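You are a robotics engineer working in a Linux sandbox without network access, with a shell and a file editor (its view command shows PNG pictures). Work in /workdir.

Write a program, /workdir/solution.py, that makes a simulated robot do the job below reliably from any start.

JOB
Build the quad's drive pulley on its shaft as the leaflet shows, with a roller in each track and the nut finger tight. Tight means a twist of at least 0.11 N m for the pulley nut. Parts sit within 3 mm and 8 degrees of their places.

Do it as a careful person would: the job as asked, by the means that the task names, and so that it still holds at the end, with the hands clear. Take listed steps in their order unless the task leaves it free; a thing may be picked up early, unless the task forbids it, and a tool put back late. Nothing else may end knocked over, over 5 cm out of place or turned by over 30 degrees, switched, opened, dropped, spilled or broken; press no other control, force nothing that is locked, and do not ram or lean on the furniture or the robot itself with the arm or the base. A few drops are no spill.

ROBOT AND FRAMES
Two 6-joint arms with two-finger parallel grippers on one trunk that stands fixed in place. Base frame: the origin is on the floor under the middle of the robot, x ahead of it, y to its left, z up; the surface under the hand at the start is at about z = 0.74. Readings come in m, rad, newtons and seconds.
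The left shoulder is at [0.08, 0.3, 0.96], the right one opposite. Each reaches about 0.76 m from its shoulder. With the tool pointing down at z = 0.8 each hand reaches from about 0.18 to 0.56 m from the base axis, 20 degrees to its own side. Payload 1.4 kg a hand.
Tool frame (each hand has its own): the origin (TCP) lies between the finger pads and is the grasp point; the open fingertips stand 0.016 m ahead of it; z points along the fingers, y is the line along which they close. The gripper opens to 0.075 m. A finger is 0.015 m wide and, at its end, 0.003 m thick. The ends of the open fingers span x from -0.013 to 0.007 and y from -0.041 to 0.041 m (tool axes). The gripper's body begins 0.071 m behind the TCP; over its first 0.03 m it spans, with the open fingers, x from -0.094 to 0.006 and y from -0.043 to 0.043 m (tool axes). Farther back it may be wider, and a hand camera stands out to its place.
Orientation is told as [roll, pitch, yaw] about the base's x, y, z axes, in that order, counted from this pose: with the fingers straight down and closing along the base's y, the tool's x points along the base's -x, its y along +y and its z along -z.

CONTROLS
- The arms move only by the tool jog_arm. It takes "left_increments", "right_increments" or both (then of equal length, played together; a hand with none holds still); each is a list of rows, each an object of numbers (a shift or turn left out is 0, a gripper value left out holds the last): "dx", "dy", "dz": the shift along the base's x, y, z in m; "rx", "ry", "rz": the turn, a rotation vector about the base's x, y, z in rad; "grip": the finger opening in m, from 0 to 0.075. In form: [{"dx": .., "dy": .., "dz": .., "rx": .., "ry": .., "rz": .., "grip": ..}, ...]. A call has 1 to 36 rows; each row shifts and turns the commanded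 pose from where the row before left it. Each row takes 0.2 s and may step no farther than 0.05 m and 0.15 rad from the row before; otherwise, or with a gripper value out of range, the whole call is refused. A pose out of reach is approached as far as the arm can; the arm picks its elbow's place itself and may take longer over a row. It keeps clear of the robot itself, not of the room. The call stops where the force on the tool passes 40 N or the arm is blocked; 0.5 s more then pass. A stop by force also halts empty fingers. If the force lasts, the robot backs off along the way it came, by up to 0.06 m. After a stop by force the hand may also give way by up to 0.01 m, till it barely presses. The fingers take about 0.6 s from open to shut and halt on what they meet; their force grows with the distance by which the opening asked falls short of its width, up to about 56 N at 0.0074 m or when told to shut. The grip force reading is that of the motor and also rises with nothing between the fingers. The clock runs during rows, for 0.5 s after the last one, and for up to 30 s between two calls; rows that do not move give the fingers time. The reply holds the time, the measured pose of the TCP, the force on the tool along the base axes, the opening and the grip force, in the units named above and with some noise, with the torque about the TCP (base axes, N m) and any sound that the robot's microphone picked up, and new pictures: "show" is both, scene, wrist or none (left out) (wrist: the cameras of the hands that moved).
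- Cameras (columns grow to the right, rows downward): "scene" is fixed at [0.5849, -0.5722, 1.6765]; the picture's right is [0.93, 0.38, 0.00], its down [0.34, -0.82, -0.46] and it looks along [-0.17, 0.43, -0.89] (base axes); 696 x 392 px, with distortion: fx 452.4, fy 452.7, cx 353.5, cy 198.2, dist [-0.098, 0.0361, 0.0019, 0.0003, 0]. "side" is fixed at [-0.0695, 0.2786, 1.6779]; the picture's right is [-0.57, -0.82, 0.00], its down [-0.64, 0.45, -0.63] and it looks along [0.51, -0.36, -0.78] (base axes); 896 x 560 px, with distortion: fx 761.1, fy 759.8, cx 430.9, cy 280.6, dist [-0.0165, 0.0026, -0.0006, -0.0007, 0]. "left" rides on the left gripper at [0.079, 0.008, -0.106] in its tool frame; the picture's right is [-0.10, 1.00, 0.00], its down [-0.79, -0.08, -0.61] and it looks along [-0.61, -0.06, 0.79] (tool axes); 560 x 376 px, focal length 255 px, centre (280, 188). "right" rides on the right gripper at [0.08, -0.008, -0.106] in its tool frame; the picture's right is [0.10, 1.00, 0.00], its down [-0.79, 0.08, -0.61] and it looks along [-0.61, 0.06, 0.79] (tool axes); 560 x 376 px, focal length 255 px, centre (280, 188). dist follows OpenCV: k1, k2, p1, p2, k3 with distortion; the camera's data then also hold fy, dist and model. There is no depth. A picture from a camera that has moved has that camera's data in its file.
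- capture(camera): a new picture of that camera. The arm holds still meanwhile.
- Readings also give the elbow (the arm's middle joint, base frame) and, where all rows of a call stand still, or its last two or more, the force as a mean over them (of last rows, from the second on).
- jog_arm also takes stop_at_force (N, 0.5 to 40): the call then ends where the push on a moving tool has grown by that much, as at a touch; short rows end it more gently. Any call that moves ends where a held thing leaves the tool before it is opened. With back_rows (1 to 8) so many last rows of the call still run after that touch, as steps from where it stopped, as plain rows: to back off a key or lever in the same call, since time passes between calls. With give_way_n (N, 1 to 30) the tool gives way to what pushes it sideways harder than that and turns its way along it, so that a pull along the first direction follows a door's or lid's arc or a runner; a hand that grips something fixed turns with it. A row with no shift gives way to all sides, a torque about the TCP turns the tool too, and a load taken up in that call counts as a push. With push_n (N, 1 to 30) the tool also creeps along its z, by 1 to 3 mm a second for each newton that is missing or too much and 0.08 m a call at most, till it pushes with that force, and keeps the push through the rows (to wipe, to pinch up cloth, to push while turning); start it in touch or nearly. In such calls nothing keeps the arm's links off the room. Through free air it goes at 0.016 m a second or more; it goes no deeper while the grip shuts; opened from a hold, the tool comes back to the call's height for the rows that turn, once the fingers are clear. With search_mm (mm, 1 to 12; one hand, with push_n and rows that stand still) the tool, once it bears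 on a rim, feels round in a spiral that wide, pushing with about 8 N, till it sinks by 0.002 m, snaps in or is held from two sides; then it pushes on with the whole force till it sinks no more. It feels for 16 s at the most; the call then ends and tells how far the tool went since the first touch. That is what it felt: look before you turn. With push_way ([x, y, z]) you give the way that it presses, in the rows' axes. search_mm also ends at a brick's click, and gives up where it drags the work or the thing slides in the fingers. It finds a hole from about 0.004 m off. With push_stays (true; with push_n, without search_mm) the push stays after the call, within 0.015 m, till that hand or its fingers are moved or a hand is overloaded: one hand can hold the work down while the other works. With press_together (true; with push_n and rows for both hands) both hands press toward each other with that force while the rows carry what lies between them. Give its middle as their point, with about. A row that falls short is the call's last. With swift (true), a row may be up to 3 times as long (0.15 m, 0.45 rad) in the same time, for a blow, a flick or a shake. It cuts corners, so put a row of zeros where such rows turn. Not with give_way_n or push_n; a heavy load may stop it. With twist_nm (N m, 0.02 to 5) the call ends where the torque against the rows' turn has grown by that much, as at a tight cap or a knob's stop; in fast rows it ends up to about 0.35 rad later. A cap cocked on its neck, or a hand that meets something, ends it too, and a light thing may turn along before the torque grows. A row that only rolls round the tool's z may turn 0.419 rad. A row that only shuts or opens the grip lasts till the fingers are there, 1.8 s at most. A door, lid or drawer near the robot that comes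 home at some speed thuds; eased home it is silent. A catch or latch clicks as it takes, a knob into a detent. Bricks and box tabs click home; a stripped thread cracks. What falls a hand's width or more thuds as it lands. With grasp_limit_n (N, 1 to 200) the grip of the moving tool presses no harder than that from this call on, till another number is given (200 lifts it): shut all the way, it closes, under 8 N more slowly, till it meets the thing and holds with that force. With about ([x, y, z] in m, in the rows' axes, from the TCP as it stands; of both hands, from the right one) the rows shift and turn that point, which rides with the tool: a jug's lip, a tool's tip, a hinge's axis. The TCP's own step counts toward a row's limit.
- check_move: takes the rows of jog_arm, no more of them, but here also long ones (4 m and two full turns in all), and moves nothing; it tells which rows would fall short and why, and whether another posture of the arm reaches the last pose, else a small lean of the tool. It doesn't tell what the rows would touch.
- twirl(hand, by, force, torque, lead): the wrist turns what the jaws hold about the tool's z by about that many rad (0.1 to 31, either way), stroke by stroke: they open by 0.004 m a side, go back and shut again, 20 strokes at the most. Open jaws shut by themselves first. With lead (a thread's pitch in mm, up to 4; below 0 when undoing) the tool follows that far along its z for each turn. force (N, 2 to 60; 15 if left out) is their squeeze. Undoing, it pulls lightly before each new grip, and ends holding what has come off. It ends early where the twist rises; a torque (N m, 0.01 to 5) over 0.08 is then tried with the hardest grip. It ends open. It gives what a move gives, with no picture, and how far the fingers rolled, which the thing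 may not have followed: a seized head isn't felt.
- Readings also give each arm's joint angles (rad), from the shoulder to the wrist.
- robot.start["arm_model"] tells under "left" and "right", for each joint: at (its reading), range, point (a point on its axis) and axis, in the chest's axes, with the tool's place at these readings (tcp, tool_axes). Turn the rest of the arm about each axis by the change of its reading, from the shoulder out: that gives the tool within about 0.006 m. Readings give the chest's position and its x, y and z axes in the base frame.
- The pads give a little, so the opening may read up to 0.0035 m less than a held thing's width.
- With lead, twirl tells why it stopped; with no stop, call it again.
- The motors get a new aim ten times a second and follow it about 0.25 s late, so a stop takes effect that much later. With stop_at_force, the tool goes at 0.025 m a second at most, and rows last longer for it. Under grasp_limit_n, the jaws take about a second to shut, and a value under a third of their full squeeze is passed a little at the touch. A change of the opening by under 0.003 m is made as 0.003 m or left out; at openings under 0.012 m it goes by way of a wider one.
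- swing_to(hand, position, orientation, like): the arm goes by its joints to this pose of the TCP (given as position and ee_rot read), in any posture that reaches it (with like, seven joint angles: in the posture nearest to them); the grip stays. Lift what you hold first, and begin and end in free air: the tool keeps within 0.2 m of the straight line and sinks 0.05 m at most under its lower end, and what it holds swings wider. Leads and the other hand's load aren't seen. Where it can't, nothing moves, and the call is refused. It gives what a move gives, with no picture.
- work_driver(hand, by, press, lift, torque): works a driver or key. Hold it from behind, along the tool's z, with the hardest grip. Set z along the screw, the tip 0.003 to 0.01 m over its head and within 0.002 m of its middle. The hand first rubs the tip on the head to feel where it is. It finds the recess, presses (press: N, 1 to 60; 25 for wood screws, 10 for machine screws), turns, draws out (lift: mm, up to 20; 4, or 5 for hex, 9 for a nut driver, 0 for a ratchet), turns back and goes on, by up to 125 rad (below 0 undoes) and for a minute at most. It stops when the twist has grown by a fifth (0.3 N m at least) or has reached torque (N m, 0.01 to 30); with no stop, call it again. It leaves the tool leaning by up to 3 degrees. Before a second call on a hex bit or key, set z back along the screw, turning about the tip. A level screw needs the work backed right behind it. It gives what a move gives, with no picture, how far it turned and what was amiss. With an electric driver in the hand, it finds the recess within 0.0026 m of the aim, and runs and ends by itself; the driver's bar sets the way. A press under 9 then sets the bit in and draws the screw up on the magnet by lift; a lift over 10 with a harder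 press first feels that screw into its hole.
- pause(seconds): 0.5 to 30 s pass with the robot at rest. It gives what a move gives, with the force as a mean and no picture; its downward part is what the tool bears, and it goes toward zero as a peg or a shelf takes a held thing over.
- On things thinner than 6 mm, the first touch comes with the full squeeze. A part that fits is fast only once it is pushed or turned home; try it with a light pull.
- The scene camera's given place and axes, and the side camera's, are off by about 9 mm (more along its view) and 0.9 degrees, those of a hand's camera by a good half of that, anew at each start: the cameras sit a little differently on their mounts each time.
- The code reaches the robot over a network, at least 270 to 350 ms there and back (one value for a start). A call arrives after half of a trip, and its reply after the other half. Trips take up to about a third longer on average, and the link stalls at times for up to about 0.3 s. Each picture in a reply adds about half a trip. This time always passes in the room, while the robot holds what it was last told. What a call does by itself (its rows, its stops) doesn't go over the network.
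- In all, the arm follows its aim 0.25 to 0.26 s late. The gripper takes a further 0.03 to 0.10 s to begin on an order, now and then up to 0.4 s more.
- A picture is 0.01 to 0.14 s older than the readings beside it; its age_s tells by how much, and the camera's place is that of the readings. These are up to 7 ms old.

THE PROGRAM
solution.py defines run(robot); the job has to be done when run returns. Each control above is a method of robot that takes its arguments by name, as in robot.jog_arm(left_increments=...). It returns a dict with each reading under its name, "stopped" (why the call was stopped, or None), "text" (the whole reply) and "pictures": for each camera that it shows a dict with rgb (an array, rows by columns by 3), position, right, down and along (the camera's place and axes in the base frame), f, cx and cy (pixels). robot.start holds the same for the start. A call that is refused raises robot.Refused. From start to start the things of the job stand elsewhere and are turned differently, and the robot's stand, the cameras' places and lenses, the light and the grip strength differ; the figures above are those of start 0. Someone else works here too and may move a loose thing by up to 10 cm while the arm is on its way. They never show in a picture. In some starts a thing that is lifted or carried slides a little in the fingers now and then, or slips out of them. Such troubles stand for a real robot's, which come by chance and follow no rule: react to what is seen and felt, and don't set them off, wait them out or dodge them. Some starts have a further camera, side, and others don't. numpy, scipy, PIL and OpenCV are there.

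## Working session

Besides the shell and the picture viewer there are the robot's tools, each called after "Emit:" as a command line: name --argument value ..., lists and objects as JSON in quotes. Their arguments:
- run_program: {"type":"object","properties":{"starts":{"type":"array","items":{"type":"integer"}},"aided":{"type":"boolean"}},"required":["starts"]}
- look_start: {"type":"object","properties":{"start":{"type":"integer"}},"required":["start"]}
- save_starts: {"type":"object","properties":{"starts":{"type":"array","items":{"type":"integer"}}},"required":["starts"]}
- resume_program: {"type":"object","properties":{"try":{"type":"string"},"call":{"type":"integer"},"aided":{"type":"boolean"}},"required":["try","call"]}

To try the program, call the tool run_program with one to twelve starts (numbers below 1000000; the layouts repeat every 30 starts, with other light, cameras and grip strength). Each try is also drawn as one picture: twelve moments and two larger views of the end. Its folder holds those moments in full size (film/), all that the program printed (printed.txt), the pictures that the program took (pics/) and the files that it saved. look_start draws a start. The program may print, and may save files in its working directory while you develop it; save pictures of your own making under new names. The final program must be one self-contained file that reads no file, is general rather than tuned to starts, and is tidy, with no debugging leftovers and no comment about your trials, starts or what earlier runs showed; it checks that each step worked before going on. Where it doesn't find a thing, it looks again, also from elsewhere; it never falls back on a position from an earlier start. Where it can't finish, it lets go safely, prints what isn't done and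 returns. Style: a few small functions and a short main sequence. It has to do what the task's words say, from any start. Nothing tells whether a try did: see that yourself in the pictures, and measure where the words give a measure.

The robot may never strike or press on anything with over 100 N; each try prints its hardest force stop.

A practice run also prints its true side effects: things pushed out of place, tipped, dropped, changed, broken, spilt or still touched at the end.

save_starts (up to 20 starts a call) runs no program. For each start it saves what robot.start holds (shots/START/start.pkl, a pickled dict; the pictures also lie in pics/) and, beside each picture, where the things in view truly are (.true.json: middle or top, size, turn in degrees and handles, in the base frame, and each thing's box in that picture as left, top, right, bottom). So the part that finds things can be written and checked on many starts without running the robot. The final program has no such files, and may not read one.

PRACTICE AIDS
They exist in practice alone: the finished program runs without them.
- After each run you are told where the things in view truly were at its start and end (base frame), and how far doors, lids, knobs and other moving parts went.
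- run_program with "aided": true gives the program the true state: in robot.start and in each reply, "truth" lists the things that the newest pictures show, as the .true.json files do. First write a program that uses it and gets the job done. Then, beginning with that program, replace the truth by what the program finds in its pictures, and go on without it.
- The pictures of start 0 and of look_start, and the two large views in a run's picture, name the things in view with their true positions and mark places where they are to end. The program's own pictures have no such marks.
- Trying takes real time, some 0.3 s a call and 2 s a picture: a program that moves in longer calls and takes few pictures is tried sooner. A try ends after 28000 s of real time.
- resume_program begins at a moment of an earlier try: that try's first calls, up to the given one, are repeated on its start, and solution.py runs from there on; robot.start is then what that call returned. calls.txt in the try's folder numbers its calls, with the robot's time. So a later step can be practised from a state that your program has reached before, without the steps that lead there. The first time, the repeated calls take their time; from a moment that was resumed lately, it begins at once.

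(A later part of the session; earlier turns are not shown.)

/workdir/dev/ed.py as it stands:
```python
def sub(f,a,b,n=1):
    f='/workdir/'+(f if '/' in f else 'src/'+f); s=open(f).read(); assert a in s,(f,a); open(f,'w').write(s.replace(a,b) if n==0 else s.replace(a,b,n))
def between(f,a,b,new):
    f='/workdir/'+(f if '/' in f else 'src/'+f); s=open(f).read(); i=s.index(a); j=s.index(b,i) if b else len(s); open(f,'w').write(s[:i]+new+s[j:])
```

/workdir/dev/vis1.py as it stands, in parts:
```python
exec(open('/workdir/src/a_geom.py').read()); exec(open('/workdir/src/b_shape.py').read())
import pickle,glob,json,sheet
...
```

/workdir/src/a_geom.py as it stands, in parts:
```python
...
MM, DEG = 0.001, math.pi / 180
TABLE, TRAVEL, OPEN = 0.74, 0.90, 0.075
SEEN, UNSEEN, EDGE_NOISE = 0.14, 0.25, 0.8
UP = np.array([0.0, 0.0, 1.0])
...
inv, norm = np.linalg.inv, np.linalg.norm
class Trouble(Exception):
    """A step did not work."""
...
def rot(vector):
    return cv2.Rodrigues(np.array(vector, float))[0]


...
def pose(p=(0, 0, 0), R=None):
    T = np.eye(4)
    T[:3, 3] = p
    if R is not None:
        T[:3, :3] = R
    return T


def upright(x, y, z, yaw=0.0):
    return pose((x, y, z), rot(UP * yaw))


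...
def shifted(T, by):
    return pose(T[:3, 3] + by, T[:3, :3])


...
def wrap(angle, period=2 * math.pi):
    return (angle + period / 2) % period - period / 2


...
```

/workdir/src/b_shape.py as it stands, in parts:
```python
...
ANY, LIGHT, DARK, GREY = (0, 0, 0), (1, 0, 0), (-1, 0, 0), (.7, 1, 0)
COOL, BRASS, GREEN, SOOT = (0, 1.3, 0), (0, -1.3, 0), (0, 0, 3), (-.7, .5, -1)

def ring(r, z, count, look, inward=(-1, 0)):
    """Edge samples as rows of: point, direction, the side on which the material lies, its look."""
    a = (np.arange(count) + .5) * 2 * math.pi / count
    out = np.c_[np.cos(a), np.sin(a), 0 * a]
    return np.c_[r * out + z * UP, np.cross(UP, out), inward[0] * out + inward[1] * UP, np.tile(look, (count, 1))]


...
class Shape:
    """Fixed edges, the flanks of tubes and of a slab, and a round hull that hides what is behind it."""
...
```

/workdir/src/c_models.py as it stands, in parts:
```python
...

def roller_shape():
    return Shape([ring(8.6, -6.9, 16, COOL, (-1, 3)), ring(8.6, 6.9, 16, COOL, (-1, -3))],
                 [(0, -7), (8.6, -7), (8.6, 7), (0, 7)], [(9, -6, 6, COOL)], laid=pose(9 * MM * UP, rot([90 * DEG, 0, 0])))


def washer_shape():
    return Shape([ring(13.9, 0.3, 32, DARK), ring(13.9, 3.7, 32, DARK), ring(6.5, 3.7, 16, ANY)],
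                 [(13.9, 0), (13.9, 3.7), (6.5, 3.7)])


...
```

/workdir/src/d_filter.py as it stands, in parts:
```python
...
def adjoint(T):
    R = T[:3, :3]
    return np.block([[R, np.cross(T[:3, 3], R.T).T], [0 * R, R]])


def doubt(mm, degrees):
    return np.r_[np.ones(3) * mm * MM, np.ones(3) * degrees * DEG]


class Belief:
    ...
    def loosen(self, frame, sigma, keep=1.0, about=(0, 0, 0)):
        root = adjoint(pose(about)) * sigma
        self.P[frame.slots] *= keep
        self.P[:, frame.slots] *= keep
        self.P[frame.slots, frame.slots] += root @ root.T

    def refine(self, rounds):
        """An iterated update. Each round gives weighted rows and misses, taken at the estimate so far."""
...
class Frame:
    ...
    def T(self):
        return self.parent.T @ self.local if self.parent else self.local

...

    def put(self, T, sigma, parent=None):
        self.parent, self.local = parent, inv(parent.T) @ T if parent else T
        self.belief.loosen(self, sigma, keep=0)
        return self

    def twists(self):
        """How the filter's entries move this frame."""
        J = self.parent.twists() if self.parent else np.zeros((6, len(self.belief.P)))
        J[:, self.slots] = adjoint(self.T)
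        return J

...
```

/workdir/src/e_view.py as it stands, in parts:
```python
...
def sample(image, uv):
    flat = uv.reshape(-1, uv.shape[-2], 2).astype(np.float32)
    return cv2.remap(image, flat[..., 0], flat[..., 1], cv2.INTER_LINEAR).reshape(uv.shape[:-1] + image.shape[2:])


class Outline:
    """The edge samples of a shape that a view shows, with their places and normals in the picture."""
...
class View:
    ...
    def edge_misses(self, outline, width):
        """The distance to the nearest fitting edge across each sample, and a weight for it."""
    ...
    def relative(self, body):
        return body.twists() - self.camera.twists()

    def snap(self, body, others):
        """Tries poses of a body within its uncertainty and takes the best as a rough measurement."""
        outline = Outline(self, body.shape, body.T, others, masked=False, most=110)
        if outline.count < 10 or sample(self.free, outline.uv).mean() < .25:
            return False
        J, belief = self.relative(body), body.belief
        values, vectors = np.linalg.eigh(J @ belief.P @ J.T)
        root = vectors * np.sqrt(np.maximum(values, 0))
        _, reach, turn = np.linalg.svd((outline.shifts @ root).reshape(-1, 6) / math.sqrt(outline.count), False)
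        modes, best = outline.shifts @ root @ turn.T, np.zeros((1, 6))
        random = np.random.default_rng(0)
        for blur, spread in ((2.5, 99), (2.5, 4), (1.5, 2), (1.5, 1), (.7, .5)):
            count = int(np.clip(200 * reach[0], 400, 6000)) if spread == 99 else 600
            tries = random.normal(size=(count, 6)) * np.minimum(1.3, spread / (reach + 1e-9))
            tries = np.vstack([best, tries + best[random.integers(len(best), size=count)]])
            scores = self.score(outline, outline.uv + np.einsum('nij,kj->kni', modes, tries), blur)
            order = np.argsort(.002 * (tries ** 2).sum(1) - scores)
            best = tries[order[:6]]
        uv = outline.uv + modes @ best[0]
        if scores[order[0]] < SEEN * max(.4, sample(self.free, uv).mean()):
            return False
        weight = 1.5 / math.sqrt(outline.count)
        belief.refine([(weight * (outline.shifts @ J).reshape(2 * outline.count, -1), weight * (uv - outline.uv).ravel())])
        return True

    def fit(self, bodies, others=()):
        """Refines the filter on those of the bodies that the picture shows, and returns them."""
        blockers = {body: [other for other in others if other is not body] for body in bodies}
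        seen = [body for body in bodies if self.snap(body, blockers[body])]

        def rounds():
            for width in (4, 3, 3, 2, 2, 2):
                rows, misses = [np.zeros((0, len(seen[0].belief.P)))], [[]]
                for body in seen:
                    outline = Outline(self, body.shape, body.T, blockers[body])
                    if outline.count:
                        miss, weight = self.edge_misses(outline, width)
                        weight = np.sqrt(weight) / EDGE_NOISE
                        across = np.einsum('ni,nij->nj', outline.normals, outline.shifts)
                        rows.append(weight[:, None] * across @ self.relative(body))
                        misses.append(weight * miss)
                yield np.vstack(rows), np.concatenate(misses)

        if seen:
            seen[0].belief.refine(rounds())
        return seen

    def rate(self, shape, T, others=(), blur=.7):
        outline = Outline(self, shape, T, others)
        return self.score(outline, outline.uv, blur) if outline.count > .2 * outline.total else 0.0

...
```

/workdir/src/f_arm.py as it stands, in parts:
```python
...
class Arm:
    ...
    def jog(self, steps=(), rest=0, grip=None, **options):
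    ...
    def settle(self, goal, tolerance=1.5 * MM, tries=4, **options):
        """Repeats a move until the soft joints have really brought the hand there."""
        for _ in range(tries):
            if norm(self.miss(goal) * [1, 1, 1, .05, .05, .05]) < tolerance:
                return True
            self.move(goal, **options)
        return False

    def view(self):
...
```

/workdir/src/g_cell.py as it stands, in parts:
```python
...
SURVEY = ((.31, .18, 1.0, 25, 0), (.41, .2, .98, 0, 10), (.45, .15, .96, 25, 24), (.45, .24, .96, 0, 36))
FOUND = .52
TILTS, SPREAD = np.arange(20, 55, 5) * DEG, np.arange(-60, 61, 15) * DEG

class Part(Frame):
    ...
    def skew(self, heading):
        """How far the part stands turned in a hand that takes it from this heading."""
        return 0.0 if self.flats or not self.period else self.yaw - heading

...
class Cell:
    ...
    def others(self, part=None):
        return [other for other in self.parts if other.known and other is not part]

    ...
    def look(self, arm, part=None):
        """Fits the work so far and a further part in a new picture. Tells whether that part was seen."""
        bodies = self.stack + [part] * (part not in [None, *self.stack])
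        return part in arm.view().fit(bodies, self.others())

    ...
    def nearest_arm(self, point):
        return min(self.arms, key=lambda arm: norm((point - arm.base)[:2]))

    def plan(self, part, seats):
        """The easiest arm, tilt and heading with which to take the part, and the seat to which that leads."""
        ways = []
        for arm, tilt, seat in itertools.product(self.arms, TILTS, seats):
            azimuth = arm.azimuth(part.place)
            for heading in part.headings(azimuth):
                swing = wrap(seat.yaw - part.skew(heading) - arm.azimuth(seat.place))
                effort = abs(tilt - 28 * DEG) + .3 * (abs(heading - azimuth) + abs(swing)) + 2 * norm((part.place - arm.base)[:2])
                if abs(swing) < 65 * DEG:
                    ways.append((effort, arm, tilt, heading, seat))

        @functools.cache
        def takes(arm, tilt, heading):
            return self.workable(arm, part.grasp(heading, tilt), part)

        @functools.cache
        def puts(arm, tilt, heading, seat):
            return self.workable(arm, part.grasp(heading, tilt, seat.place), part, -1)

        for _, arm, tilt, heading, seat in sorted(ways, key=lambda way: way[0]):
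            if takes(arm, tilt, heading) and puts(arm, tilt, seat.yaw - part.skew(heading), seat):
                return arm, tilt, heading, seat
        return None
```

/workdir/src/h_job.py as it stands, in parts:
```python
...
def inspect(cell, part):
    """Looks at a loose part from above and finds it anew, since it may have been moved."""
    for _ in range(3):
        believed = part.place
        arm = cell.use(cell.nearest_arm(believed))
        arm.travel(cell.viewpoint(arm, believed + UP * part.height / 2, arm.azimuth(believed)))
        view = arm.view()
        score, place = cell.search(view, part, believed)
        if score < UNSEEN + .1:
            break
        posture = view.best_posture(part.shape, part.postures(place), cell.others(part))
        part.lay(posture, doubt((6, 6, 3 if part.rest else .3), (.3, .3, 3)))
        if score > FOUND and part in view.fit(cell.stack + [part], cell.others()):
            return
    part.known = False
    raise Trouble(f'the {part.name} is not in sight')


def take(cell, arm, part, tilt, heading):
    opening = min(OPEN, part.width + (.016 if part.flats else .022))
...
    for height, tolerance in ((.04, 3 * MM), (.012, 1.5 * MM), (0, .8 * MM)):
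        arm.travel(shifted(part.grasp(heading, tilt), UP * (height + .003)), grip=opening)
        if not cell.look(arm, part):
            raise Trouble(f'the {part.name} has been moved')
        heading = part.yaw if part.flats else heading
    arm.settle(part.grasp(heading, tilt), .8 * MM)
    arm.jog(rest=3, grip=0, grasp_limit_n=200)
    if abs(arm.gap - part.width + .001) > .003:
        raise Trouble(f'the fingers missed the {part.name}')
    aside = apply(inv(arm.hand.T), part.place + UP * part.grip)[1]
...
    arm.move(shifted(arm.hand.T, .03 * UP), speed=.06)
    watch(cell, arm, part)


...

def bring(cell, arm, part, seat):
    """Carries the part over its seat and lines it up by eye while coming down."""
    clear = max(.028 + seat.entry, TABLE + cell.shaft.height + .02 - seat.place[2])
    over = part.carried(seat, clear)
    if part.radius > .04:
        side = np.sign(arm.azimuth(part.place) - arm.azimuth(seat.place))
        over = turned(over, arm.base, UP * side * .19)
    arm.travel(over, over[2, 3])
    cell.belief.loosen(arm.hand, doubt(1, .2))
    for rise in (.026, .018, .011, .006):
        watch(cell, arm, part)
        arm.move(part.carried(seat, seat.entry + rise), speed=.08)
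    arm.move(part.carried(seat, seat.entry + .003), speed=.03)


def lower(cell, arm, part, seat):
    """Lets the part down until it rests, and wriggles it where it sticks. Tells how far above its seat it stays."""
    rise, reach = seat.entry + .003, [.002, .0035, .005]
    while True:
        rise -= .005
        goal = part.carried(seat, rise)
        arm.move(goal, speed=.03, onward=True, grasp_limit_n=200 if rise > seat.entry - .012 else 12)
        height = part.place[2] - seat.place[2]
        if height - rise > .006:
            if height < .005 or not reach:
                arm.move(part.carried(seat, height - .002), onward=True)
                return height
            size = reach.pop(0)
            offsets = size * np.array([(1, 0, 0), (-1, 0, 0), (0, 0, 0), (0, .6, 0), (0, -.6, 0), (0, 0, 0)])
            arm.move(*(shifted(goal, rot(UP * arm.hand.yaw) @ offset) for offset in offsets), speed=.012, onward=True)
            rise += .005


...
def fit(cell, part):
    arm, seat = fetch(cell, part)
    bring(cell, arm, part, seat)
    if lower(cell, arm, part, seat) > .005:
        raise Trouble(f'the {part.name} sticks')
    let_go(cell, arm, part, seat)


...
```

```bash
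cd /workdir && dev/lg 017 'SAVED' | grep -v 'travel\|File'; dev/vs '017*' "(170,0,390,215)" 4 1 3 4 5 6
```

```text
SAVED roller 209
  v1 c212 _r/inspect: sha 0.21[496.8 105.6] | fin 0.25 | sle 0.28 | sli 0.31 y15.7 err[-2.3 5.9 1.3] t0 y-135.0 | rol 0.62 [502.3 -70.1 746.4] l0.0 y-0.2 err[3.3 4.9 -1.6] t90 y0.0
PLAN roller [502.3 -70.1 746.4] left [35.0 -0.2 -14.3]
  v2 c217 _r/take: sha 0.00[496.9 105.6] | rol 0.73 [501.7 -72.5 748.7] l0.0 y0.5 err[2.7 2.5 0.7] t90 y0.0
  v3 c219 _r/take: sha 0.19[497.0 105.6] | rol 0.70 [500.9 -72.7 749.6] l0.1 y0.3 err[1.9 2.3 1.6] t90 y0.0
  v4 c221 _r/take: sha 0.17[497.0 105.6] | rol 0.67 [501.2 -72.9 749.3] l0.1 y0.2 err[2.2 2.1 1.3] t90 y0.0
222 307s l take/settle d[-0.2 0.5 -3.5] lag[-0.4 3.0 -5.6 0.1 0.2 0.2] Fz2 Tz0.03 g30.7/0 
223 308s l take/settle d[0.4 -3.1 5.6] lag[1.0 -2.1 3.0 -0.1 -0.2 -0.0] Fz1 Tz-0.01 g30.7/0 
224 309s l take/settle d[-1.0 2.1 -3.0] lag[0.5 -0.5 0.0 -0.1 -0.1 -0.1] Fz-1 Tz0.03 g30.7/0 
225 311s l _r/take d[0.0 0.0 0.0] lag[-0.6 0.1 -1.5 0.0 -0.0 -0.0] Fz0 Tz-0.04 g12.9/58 
226 312s l _r/take d[-0.0 0.0 30.0] lag[-1.9 1.7 -7.6 0.6 0.5 -0.0] Fz-2 Tz0.00 g12.9/57 roll[2.1 -176.3 31.9] 0.7 
  v5 c227 take/watch: sha 0.00[497.0 105.6] | rol 0.27 [2.1 -176.2 32.9] l0.7 y0.2 err[2.2 2.2 2.7] t91 y10.0
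  v6 c230 bring/watch: sha 0.00[497.0 105.6] | fin 0.00 | sle 0.36 | sli 0.47 y15.7 err[-2.1 5.9 1.3] t0 y-135.0 | rol 0.18 [-27.0 6.5 132.8] l1.4 y-14.2 err[2.2 3.9 0.6] t90 y-8.0
231 320s l _r/bring d[-0.6 0.2 -30.5] lag[1.2 -1.5 5.8 -0.1 -0.2 -0.1] Fz1 Tz-0.01 g12.5/57 roll[-26.0 4.8 108.1] 0.2 
  v7 c232 bring/watch: sha 0.46[497.0 105.5] | fin 0.00 | sle 0.36 | sli 0.42 y15.8 err[-2.1 6.0 1.3] t0 y-135.0 | rol(NO) 0.05 [-27.3 4.6 106.1] l0.1 y-14.5 err[2.7 4.2 -0.1] t90 y-20.0
TROUBLE the roller is not in the hand bring/watch
<run_path>.Trouble: the roller is not in the hand
```

View /workdir/tmp/a.png

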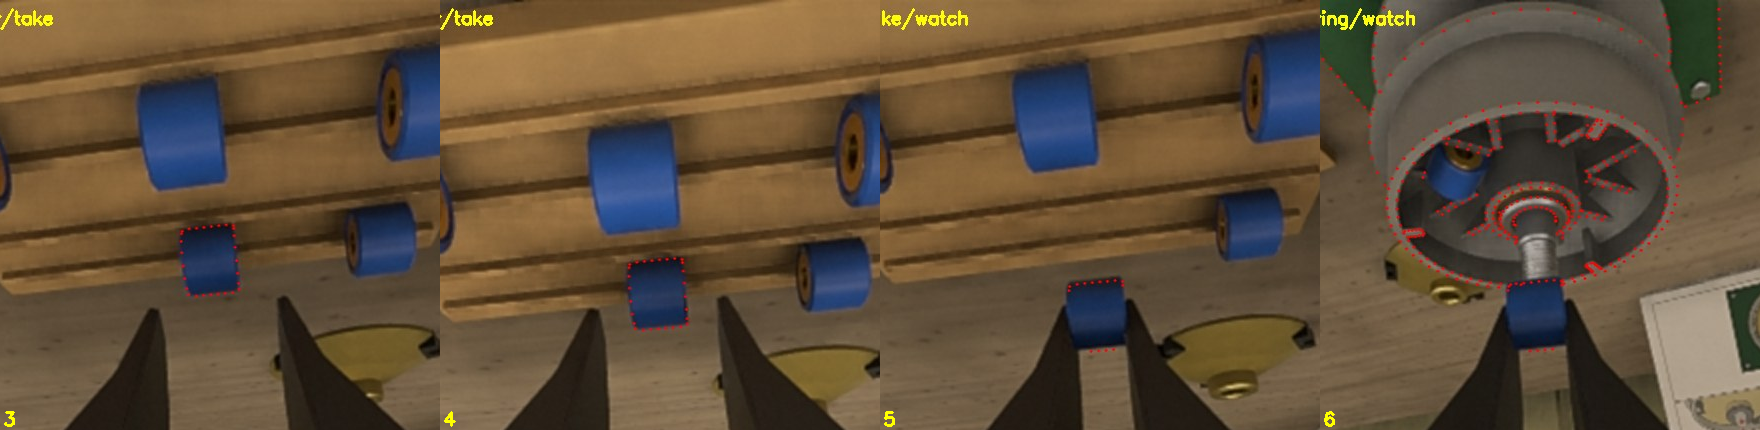

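```bash
cd /workdir && dev/vs '017*' "(220,90,340,200)" 3 2 5 6 7; cp tmp/a.png tmp/b.png; dev/vs '016*' "(220,90,340,200)" 3 2 25 27 29; python -c "
import cv2,numpy as np
cv2.imwrite('/workdir/tmp/a.png',np.vstack([cv2.imread('/workdir/tmp/b.png'),cv2.imread('/workdir/tmp/a.png')]))"
```

```text
(no output)
```

View /workdir/tmp/a.png

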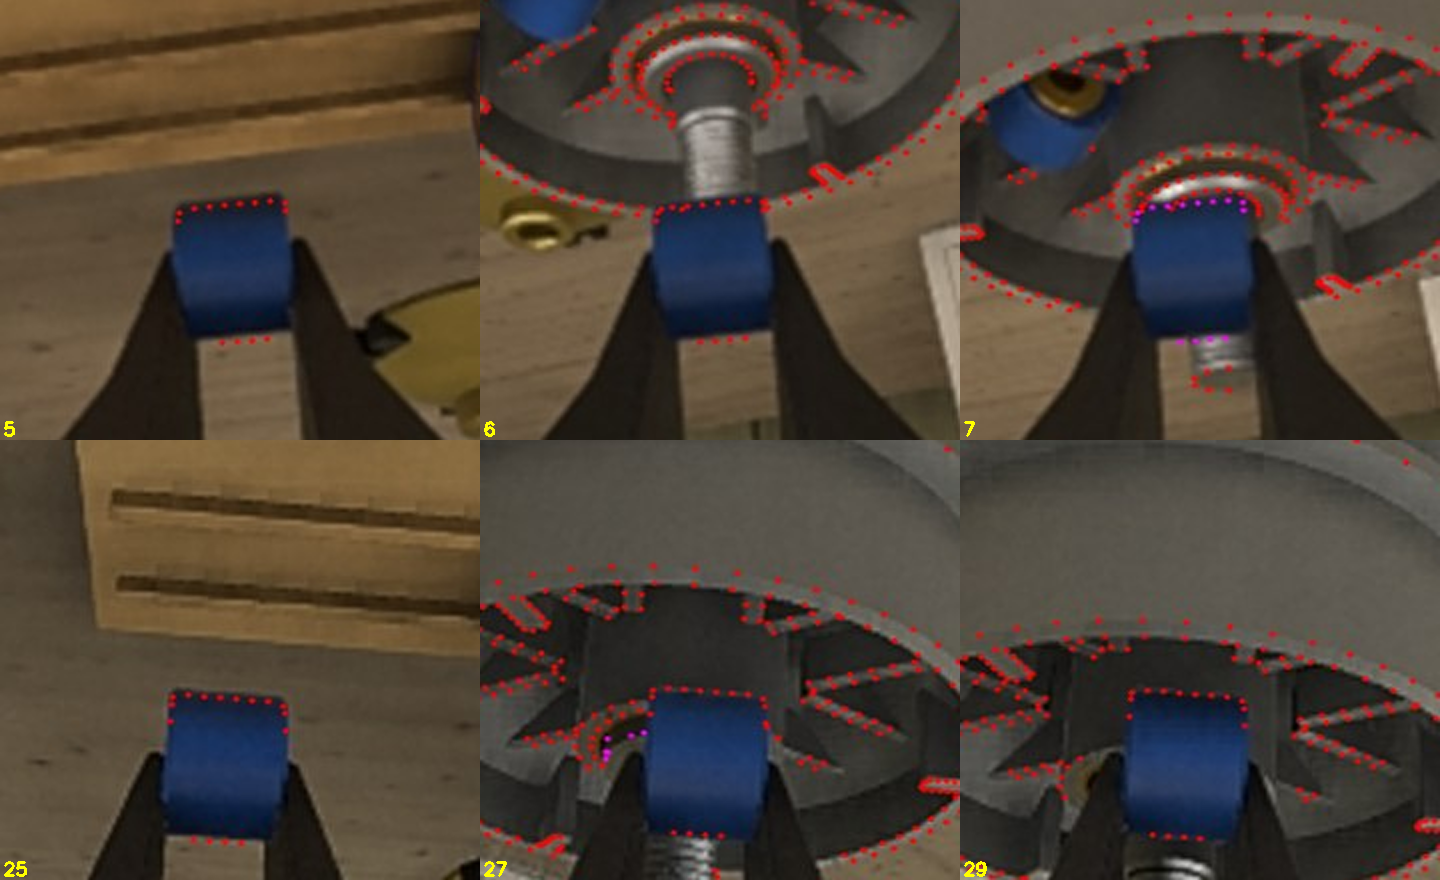

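```bash
cd /workdir && PYTHONPATH=dev python - <<'EOF'
from ed import *
sub('b_shape.py',"COOL, BRASS, GREEN, SOOT = (0, 1.3, 0), (0, -1.3, 0), (0, 0, 3), (-.7, .5, -1)","COOL, BRASS, GREEN, SOOT, NAVY = (0, 1.3, 0), (0, -1.3, 0), (0, 0, 3), (-.7, .5, -1), (-.9, 1, 0)")
between('c_models.py','def roller_shape','def washer_shape','''def roller_shape():
    return Shape([ring(8.6, -6.9, 16, NAVY, (-1, 3)), ring(8.6, 6.9, 16, NAVY, (-1, -3))],
                 [(0, -7), (8.6, -7), (8.6, 7), (0, 7)], [(9, -6, 6, NAVY)], laid=pose(9 * MM * UP, rot([90 * DEG, 0, 0])))


''')
sub('h_job.py',"""    arm.jog(rest=3, grip=0, grasp_limit_n=200)
    if abs""","""    arm.jog(rest=3, grip=0, grasp_limit_n=FIRM if part.height > .02 else GENTLE)
    if abs""")
sub('h_job.py',"grasp_limit_n=200 if rise > seat.entry - .012 else 12)","**({'grasp_limit_n': GENTLE} if rise < seat.entry - .012 else {}))")
sub('h_job.py',"grasp_limit_n=200","grasp_limit_n=FIRM")
sub('g_cell.py',"FOUND = .52\n","FOUND, FIRM, GENTLE = .52, 200, 14\n")
between('h_job.py',"    if not cell.look(arm, part):\n        raise Trouble(f'the {part.name} is not in the hand')","def bring",'''    view = arm.view()
    if part not in view.fit(cell.stack + [part], cell.others()):
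        cell.belief.loosen(part, doubt((1.5, 1.5, 3), 5), about=UP * part.grip)
        if not view.fit([part], cell.others()):
            raise Trouble(f'the {part.name} is not in the hand')


''')
EOF
dev/rs 016 roller 4 2
```

```text
1080 solution.py
016_start4 209
209 286.2 s jog_arm
```

Emit:
resume_program --try "016_start4" --call 209 --aided true

```text
start 4: the program ran to its end; ended at 349 s after 40 calls; force stops 0; side effects: cv sheave is still touched; cv roller is still touched; picture: runs/018_start4/film.png
truly, at the start (base frame, m): finned sheave middle [0.341, 0.144, 0.755], turned 167.0 degrees; pulley sleeve middle [0.581, 0.346, 0.76], turned 115.0 degrees; sliding sheave middle [0.614, 0.235, 0.759], turned -114.0 degrees; roller weight middle [0.455, -0.031, 0.757], turned 0.0 degrees; roller weight middle [0.455, -0.075, 0.757], turned 0.0 degrees; roller weight middle [0.455, -0.119, 0.757], turned 0.0 degrees; roller weight middle [0.499, -0.031, 0.757], turned 0.0 degrees; roller weight middle [0.499, -0.075, 0.757], turned 0.0 degrees; roller weight middle [0.499, -0.119, 0.757], turned 0.0 degrees; ramp plate middle [0.642, -0.013, 0.752], turned -32.0 degrees; pulley washer middle [0.468, -0.197, 0.758], turned -90.0 degrees; pulley nut middle [0.468, -0.253, 0.761], turned -90.0 degrees
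truly, at the end (base frame, m): finned sheave middle [0.498, 0.1, 0.777], turned 167.0 degrees; pulley sleeve middle [0.498, 0.1, 0.812], turned 82.0 degrees; sliding sheave middle [0.499, 0.099, 0.811], turned -135.0 degrees; roller weight middle [0.455, -0.031, 0.757], turned 0.0 degrees; roller weight middle [0.455, -0.075, 0.757], turned 0.0 degrees; roller weight middle [0.474, 0.106, 0.819], turned -25.0 degrees; roller weight middle [0.499, -0.031, 0.757], turned 0.0 degrees; roller weight middle [0.499, -0.075, 0.757], turned 0.0 degrees; roller weight middle [0.48, 0.08, 0.815], turned -132.0 degrees; ramp plate middle [0.642, -0.013, 0.752], turned -32.0 degrees; pulley washer middle [0.468, -0.197, 0.758], turned -90.0 degrees; pulley nut middle [0.468, -0.253, 0.761], turned -90.0 degrees; pulley leaflet middle [0.837, 0.322, 0.873], turned -87.0 degrees
<run_path>.Trouble: the roller sticks
```

```bash
cd /workdir && dev/lg 018 'SAVED' | grep  'PLAN\|TROU\|SAVED\|let_go:\|turn_sheave\|Error\|line'
```

```text
SAVED roller 209
PLAN roller [457.9 -115.8 747.0] left [40.0 1.9 -14.3]
TROUBLE the roller sticks _r
  File "solution.py", line 1072, in run
  File "solution.py", line 1080, in _r
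  File "solution.py", line 1068, in _fitp
  File "solution.py", line 986, in fit
```

```bash
cd /workdir && dev/lg 018 'SAVED' | grep -v 'travel\|File' | sed 's/sha 0.*| rol/rol/'; dev/vs '018*' "(220,90,340,200)" 4 1.8 4 5 8 9; head -c 0 /dev/null
```

```text
SAVED roller 209
  v1 c212 _r/inspect: rol 0.81 [457.9 -115.8 747.0] l0.0 y1.9 err[2.9 3.2 -1.0] t90 y0.0
PLAN roller [457.9 -115.8 747.0] left [40.0 1.9 -14.3]
  v2 c217 _r/take: rol 0.67 [458.3 -117.6 748.8] l0.0 y1.9 err[3.3 1.4 0.8] t90 y0.0
  v3 c219 _r/take: fin 0.00 | rol 0.56 [456.3 -117.3 750.3] l0.0 y1.8 err[1.3 1.7 2.3] t90 y0.0
  v4 c221 _r/take: fin 0.00 | rol 0.58 [455.4 -117.3 750.9] l0.0 y1.6 err[0.4 1.7 2.9] t90 y0.0
222 308s l take/settle d[-1.0 0.0 -2.9] lag[0.5 -0.7 -0.7 -0.1 0.1 0.0] Fz0 Tz0.08 g30.7/0 
223 309s l take/settle d[-0.6 0.7 0.7] lag[-1.8 0.5 -4.1 0.2 0.3 -0.1] Fz2 Tz-0.03 g30.7/0 
224 310s l take/settle d[1.8 -0.5 4.1] lag[-0.3 1.8 -2.6 0.3 0.3 -0.0] Fz-0 Tz0.02 g30.7/0 
225 311s l take/settle d[0.3 -1.9 2.6] lag[-0.3 -0.2 -1.3 0.1 0.1 -0.1] Fz0 Tz0.01 g30.7/0 
226 313s l _r/take d[0.0 0.0 0.0] lag[0.1 -0.0 -1.3 -0.2 -0.2 -0.0] Fz-1 Tz0.00 g13.5/14 
227 315s l _r/take d[-0.0 0.0 30.0] lag[-0.5 0.6 -3.9 0.1 0.1 -0.0] Fz-2 Tz0.01 g13.5/15 roll[-42.1 -222.4 37.2] 0.2 
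  v5 c228 take/watch: rol 0.37 [-42.4 -222.6 38.2] l0.2 y1.5 err[-0.2 1.1 3.1] t90 y-4.0
  v6 c231 bring/watch: rol 0.38 [-25.6 7.8 136.2] l1.2 y-14.2 err[-0.3 5.5 2.1] t89 y-25.0
232 324s l _r/bring d[-1.9 -1.3 -34.0] lag[0.7 0.8 6.3 -0.1 -0.7 -0.1] Fz2 Tz0.01 g13.2/15 roll[-26.2 7.0 108.6] 0.7 
  v7 c233 bring/watch: rol 0.25 [-25.8 7.4 108.8] l0.7 y-14.2 err[-0.8 5.1 1.6] t89 y-27.0
234 326s l _r/bring d[-1.0 -1.2 -14.5] lag[-0.3 0.3 -0.8 0.1 0.1 0.1] Fz0 Tz0.05 g13.2/14 roll[-27.5 6.6 93.4] 0.1 
  v8 c235 bring/watch: rol 0.19 [-27.4 7.5 93.4] l0.2 y-14.2 err[-1.3 5.2 2.2] t89 y-30.0
236 329s l _r/bring d[0.1 -1.2 -6.2] lag[0.1 -0.3 1.0 -0.3 -0.0 -0.2] Fz1 Tz0.03 g13.2/15 roll[-27.1 5.8 88.2] 0.3 
  v9 c237 bring/watch: rol 0.20 [-26.8 5.8 90.6] l0.4 y-14.4 err[-0.8 5.7 4.5] t88 y-33.0
238 331s l _r/bring d[-0.3 0.3 -8.5] lag[-0.5 -0.3 -1.3 -0.2 -0.0 -0.1] Fz0 Tz0.01 g13.2/15 roll[-27.7 5.9 80.9] 0.3 
239 332s l _r/bring d[0.5 0.3 -1.7] lag[-0.7 0.2 -0.6 0.0 0.2 -0.0] Fz0 Tz-0.02 g13.2/15 roll[-28.0 6.5 78.6] 0.2 
240 333s l _r/lower d[0.0 -0.0 -5.0] lag[-0.3 -0.4 0.1 0.0 0.2 -0.0] Fz2 Tz-0.04 g13.2/15 roll[-27.5 5.9 74.3] 0.3 
241 334s l _r/lower d[0.0 0.0 -5.0] lag[1.9 -1.1 5.1 -0.0 -0.4 -0.1] Fz2 Tz-0.04 g13.2/15 roll[-25.2 5.1 74.3] 0.3 
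242 335s l _r/lower d[0.0 -0.0 -5.0] lag[3.1 -1.3 9.5 -0.1 -0.6 0.0] Fz8 Tz-0.01 g13.2/14 roll[-23.9 4.9 73.7] 0.6 
243 338s l _r/lower d[0.0 0.0 -0.0] lag[3.2 -0.9 9.5 -0.0 -0.8 0.1] Fz6 Tz0.00 g13.2/14 roll[-23.7 5.4 73.8] 0.7 
244 338s l _r/lower d[0.0 0.0 -0.0] lag[3.2 -0.9 9.5 -0.0 -0.8 0.1] Fz6 Tz-0.03 g13.2/15 roll[-23.7 5.4 73.8] 0.7 
245 342s l _r/lower d[-0.0 0.0 0.0] lag[3.1 -1.0 9.5 -0.1 -0.9 0.1] Fz6 Tz0.01 g13.2/15 roll[-23.8 5.3 73.8] 0.9 
246 343s l _r/lower d[0.0 0.0 -0.0] lag[3.2 -1.0 9.5 -0.1 -1.1 0.1] Fz5 Tz0.01 g13.2/15 roll[-23.6 5.2 73.8] 1.0 
247 347s l _r/lower d[0.0 0.0 -0.0] lag[3.7 0.3 9.8 -0.0 -1.1 0.2] Fz4 Tz0.05 g13.2/15 roll[-23.2 6.6 74.1] 1.0 
248 348s l _r/lower d[0.0 0.0 -0.0] lag[3.2 -0.6 9.4 0.0 -1.1 0.1] Fz6 Tz0.00 g13.2/15 roll[-23.7 5.7 73.7] 1.0 
249 349s l _r/lower d[-0.0 0.0 7.5] lag[2.8 -0.4 2.9 0.1 -0.8 -0.0] Fz1 Tz0.06 g13.2/15 roll[-24.2 5.9 74.7] 0.8 
TROUBLE the roller sticks _r
<run_path>.Trouble: the roller sticks
```

View /workdir/tmp/a.png

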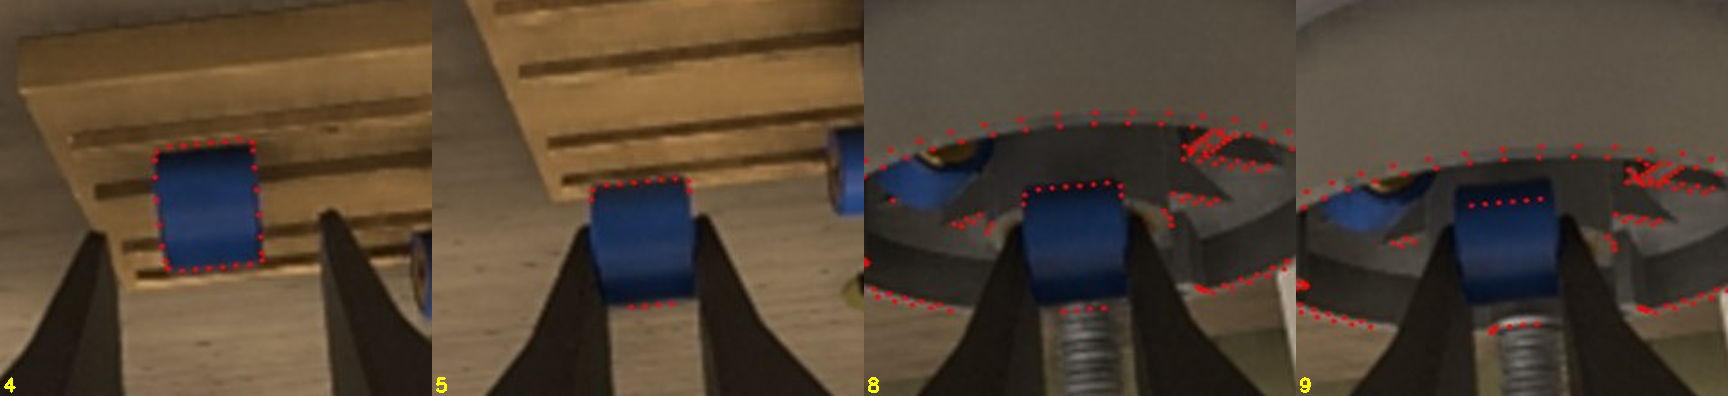

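```bash
cd /workdir && PYTHONPATH=dev python - <<'EOF'
from ed import *
sub('b_shape.py',"COOL, BRASS, GREEN, SOOT, NAVY = (0, 1.3, 0), (0, -1.3, 0), (0, 0, 3), (-.7, .5, -1), (-.9, 1, 0)","COOL, BRASS, GREEN, SOOT = (0, 1.3, 0), (0, -1.3, 0), (0, 0, 3), (-.7, .5, -1)")
sub('c_models.py','NAVY','COOL',0)
sub('d_filter.py','''    def twists(self):
        """How''','''    def hang(self, T, parent=None):
        """Gives the frame another pose and parent, and keeps the uncertainty that it has."""
        change = np.eye(len(self.belief.P))
        change[self.slots] = adjoint(inv(T)) @ (self.twists() - (parent.twists() if parent else 0))
        self.belief.P = change @ self.belief.P @ change.T
        self.parent, self.local = parent, inv(parent.T) @ T if parent else T

    def twists(self):
        """How''')
between('d_filter.py',"    def put(self, T","    def hang",'''    def put(self, T, sigma, parent=None):
        self.hang(T, parent)
        self.belief.loosen(self, sigma, keep=0)
        return self

''')
between('e_view.py',"    def fit(self","    def rate",'''    def measure(self, body, others, width):
        """Weighted rows and misses of a body's edges, allowing for an outline that is a little fat or thin."""
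        outline = Outline(self, body.shape, body.T, others)
        if not outline.count:
            return np.zeros((0, len(body.belief.P) + 1))
        misses, weights = self.edge_misses(outline, width)
        across = np.einsum('ni,nij->nj', outline.normals, outline.shifts)
        weights = np.sqrt(weights)[:, None] / EDGE_NOISE
        table, fat = weights * np.c_[across @ self.relative(body), misses], weights * EDGE_BIAS
        total = 1 + (fat ** 2).sum()
        return table - fat @ (fat.T @ table) / (total + math.sqrt(total))

    def fit(self, bodies, others=()):
        """Refines the filter on those of the bodies that the picture shows, and returns them."""
        blockers = {body: [other for other in others if other is not body] for body in bodies}
        seen = [body for body in bodies if self.snap(body, blockers[body])]
        if seen:
            tables = (np.vstack([self.measure(body, blockers[body], width) for body in seen]) for width in (4, 3, 3, 2, 2, 2))
            seen[0].belief.refine((table[:, :-1], table[:, -1]) for table in tables)
        return seen

''')
sub('a_geom.py',"SEEN, UNSEEN, EDGE_NOISE = 0.14, 0.25, 0.8","SEEN, UNSEEN, EDGE_NOISE, EDGE_BIAS = 0.14, 0.25, 0.8, 0.3")
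sub('e_view.py',"if outline.count < 10 or sample(self.free, outline.uv).mean() < .25:","if outline.count < 10 or sample(self.free, outline.uv).mean() < .3:")
sub('h_job.py',"    part.put(part.T @ upright(0, 0, 0, wrap(heading + part.skew(heading) - part.yaw)), doubt((5, 5, 3), (.3, .3, 2)))\n",
"    part.hang(part.T @ upright(0, 0, 0, heading + part.skew(heading) - part.yaw))\n    cell.belief.loosen(part, doubt(.5, 0))\n")
sub('h_job.py',"    part.put(shifted(part.T, -aside * arm.hand.T[:3, 1]), doubt(.5, .3), arm.hand)\n","    part.hang(shifted(part.T, -aside * arm.hand.T[:3, 1]), arm.hand)\n")
sub('h_job.py',"    view = arm.view()\n    if part not in view.fit(cell.stack + [part]","    view = arm.view()\n    if part in cell.rollers:\n        view.fit(cell.stack, cell.others())\n    elif part not in view.fit(cell.stack + [part]")
sub('g_cell.py',"""        ways = []
        for arm, tilt, seat in itertools.product(self.arms, TILTS, seats):""","""        ways = []
        arms, tilts = ([self.nearest_arm(part.place)], TILTS[1:4]) if part in self.rollers else (self.arms, TILTS)
        for arm, tilt, seat in itertools.product(arms, tilts, seats):""")
sub('f_arm.py',"[1, 1, 1, .05, .05, .05]","[1, 1, .5, .05, .05, .05]")
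EOF
dev/rs 016 roller 4 2
```

```text
1090 solution.py
016_start4 209
209 286.2 s jog_arm
```

Emit:
resume_program --try "016_start4" --call 209 --aided true

```text
start 4: the program ran to its end; ended at 361 s after 49 calls; force stops 0; side effects: cv roller is still touched; picture: runs/019_start4/film.png
truly, at the start (base frame, m): finned sheave middle [0.341, 0.144, 0.755], turned 167.0 degrees; pulley sleeve middle [0.581, 0.346, 0.76], turned 115.0 degrees; sliding sheave middle [0.614, 0.235, 0.759], turned -114.0 degrees; roller weight middle [0.455, -0.031, 0.757], turned 0.0 degrees; roller weight middle [0.455, -0.075, 0.757], turned 0.0 degrees; roller weight middle [0.455, -0.119, 0.757], turned 0.0 degrees; roller weight middle [0.499, -0.031, 0.757], turned 0.0 degrees; roller weight middle [0.499, -0.075, 0.757], turned 0.0 degrees; roller weight middle [0.499, -0.119, 0.757], turned 0.0 degrees; ramp plate middle [0.642, -0.013, 0.752], turned -32.0 degrees; pulley washer middle [0.468, -0.197, 0.758], turned -90.0 degrees; pulley nut middle [0.468, -0.253, 0.761], turned -90.0 degrees
truly, at the end (base frame, m): finned sheave middle [0.498, 0.1, 0.777], turned 167.0 degrees; pulley sleeve middle [0.498, 0.1, 0.812], turned 89.0 degrees; sliding sheave middle [0.499, 0.101, 0.811], turned -80.0 degrees; roller weight middle [0.455, -0.031, 0.757], turned 0.0 degrees; roller weight middle [0.455, -0.075, 0.757], turned 0.0 degrees; roller weight middle [0.478, 0.085, 0.824], turned 41.0 degrees; roller weight middle [0.499, -0.031, 0.757], turned 0.0 degrees; roller weight middle [0.499, -0.075, 0.757], turned 0.0 degrees; roller weight middle [0.503, 0.075, 0.815], turned -80.0 degrees; ramp plate middle [0.642, -0.013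, 0.752], turned -32.0 degrees; pulley washer middle [0.468, -0.197, 0.758], turned -90.0 degrees; pulley nut middle [0.468, -0.253, 0.761], turned -90.0 degrees; pulley leaflet middle [0.837, 0.322, 0.873], turned -87.0 degrees
<run_path>.Trouble: the roller sticks
```

```bash
cd /workdir && dev/lg 019 'SAVED' | grep  'PLAN\|TROU\|SAVED\|let_go:\|turn_sheave\|Error\|line'| sed 's/sha 0.*| sli/sli/'
```

```text
SAVED roller 209
PLAN roller [457.7 -115.7 747.3] none
213 292s r turn_sheave/travel d[0.1 0.0 10.0] lag[-0.8 -1.5 -4.8 -0.3 0.4 -0.1] Fz-1 Tz-0.03 g21.1/0 
214 294s r turn_sheave/travel d[36.4 233.2 2.5]rz-15 lag[2.3 0.9 3.1 0.4 0.2 -0.1] Fz1 Tz0.04 g21.1/0 
215 296s r turn_sheave/travel d[-2.6 0.2 -40.3] lag[1.0 -1.1 -1.4 -0.1 -0.2 -0.3] Fz-0 Tz-0.03 g15.2/0 
  v2 c216 _r/turn_sheave: sli 0.38 [-0.1 -0.7 53.5] l0.1 y15.8 err[-2.1 5.8 1.3] t0 y-135.0
217 299s r _r/turn_sheave d[-2.3 1.1 -12.1] lag[0.4 -0.7 2.5 -0.2 0.0 -0.0] Fz0 Tz0.00 g15.2/0 
218 300s r turn_sheave/settle d[-0.4 0.7 -10.5] lag[1.0 0.8 1.9 0.1 -0.2 -0.1] Fz-0 Tz-0.02 g15.2/0 
219 301s r turn_sheave/settle d[-1.0 -0.8 -2.0] lag[-1.3 -0.2 -3.1 -0.2 0.0 0.0] Fz0 Tz0.04 g15.2/0 
220 302s r turn_sheave/settle d[1.3 0.2 3.1] lag[-1.6 -0.6 -3.5 -0.3 0.1 -0.0] Fz-0 Tz0.02 g15.2/0 
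221 303s r turn_sheave/settle d[1.6 0.6 3.5] lag[0.5 -1.1 -0.8 -0.0 0.2 -0.0] Fz-0 Tz0.00 g15.2/0 
222 304s r _r/turn_sheave d[0.0 0.0 0.0] lag[0.3 -0.2 0.6 -0.0 -0.0 -0.1] Fz0 Tz0.03 g2.6/56 
223 307s r _r/turn_sheave d[-31.0 -37.1 2.1]rz57 lag[1.0 2.5 -0.2 0.6 0.1 -0.4] Fz0 Tz-0.12 g2.6/57 
224 308s r _r/turn_sheave d[0.0 0.0 0.0] lag[0.2 1.1 -0.6 0.1 0.3 -0.1] Fz-0 Tz-0.02 g13.5/0 
225 310s r turn_sheave/travel d[0.3 0.3 61.6] lag[-1.7 0.6 -5.0 -0.3 0.3 0.2] Fz-2 Tz-0.02 g13.5/0 
226 312s r turn_sheave/travel d[11.2 -43.1 45.8]rz-28 lag[1.5 -0.5 7.4 0.3 -0.8 0.5] Fz-3 Tz0.07 g13.5/0 
  v3 c227 _r/turn_sheave: sli 0.48 [-0.2 -0.3 53.5] l0.1 y70.9 err[-2.2 4.1 1.3] t0 y-80.0
PLAN roller [458.3 -115.8 747.3] right [30.0 0.4 40.9]
TROUBLE the roller sticks _r
  File "solution.py", line 1082, in run
  File "solution.py", line 1090, in _r
  File "solution.py", line 1078, in _fitp
  File "solution.py", line 996, in fit
```

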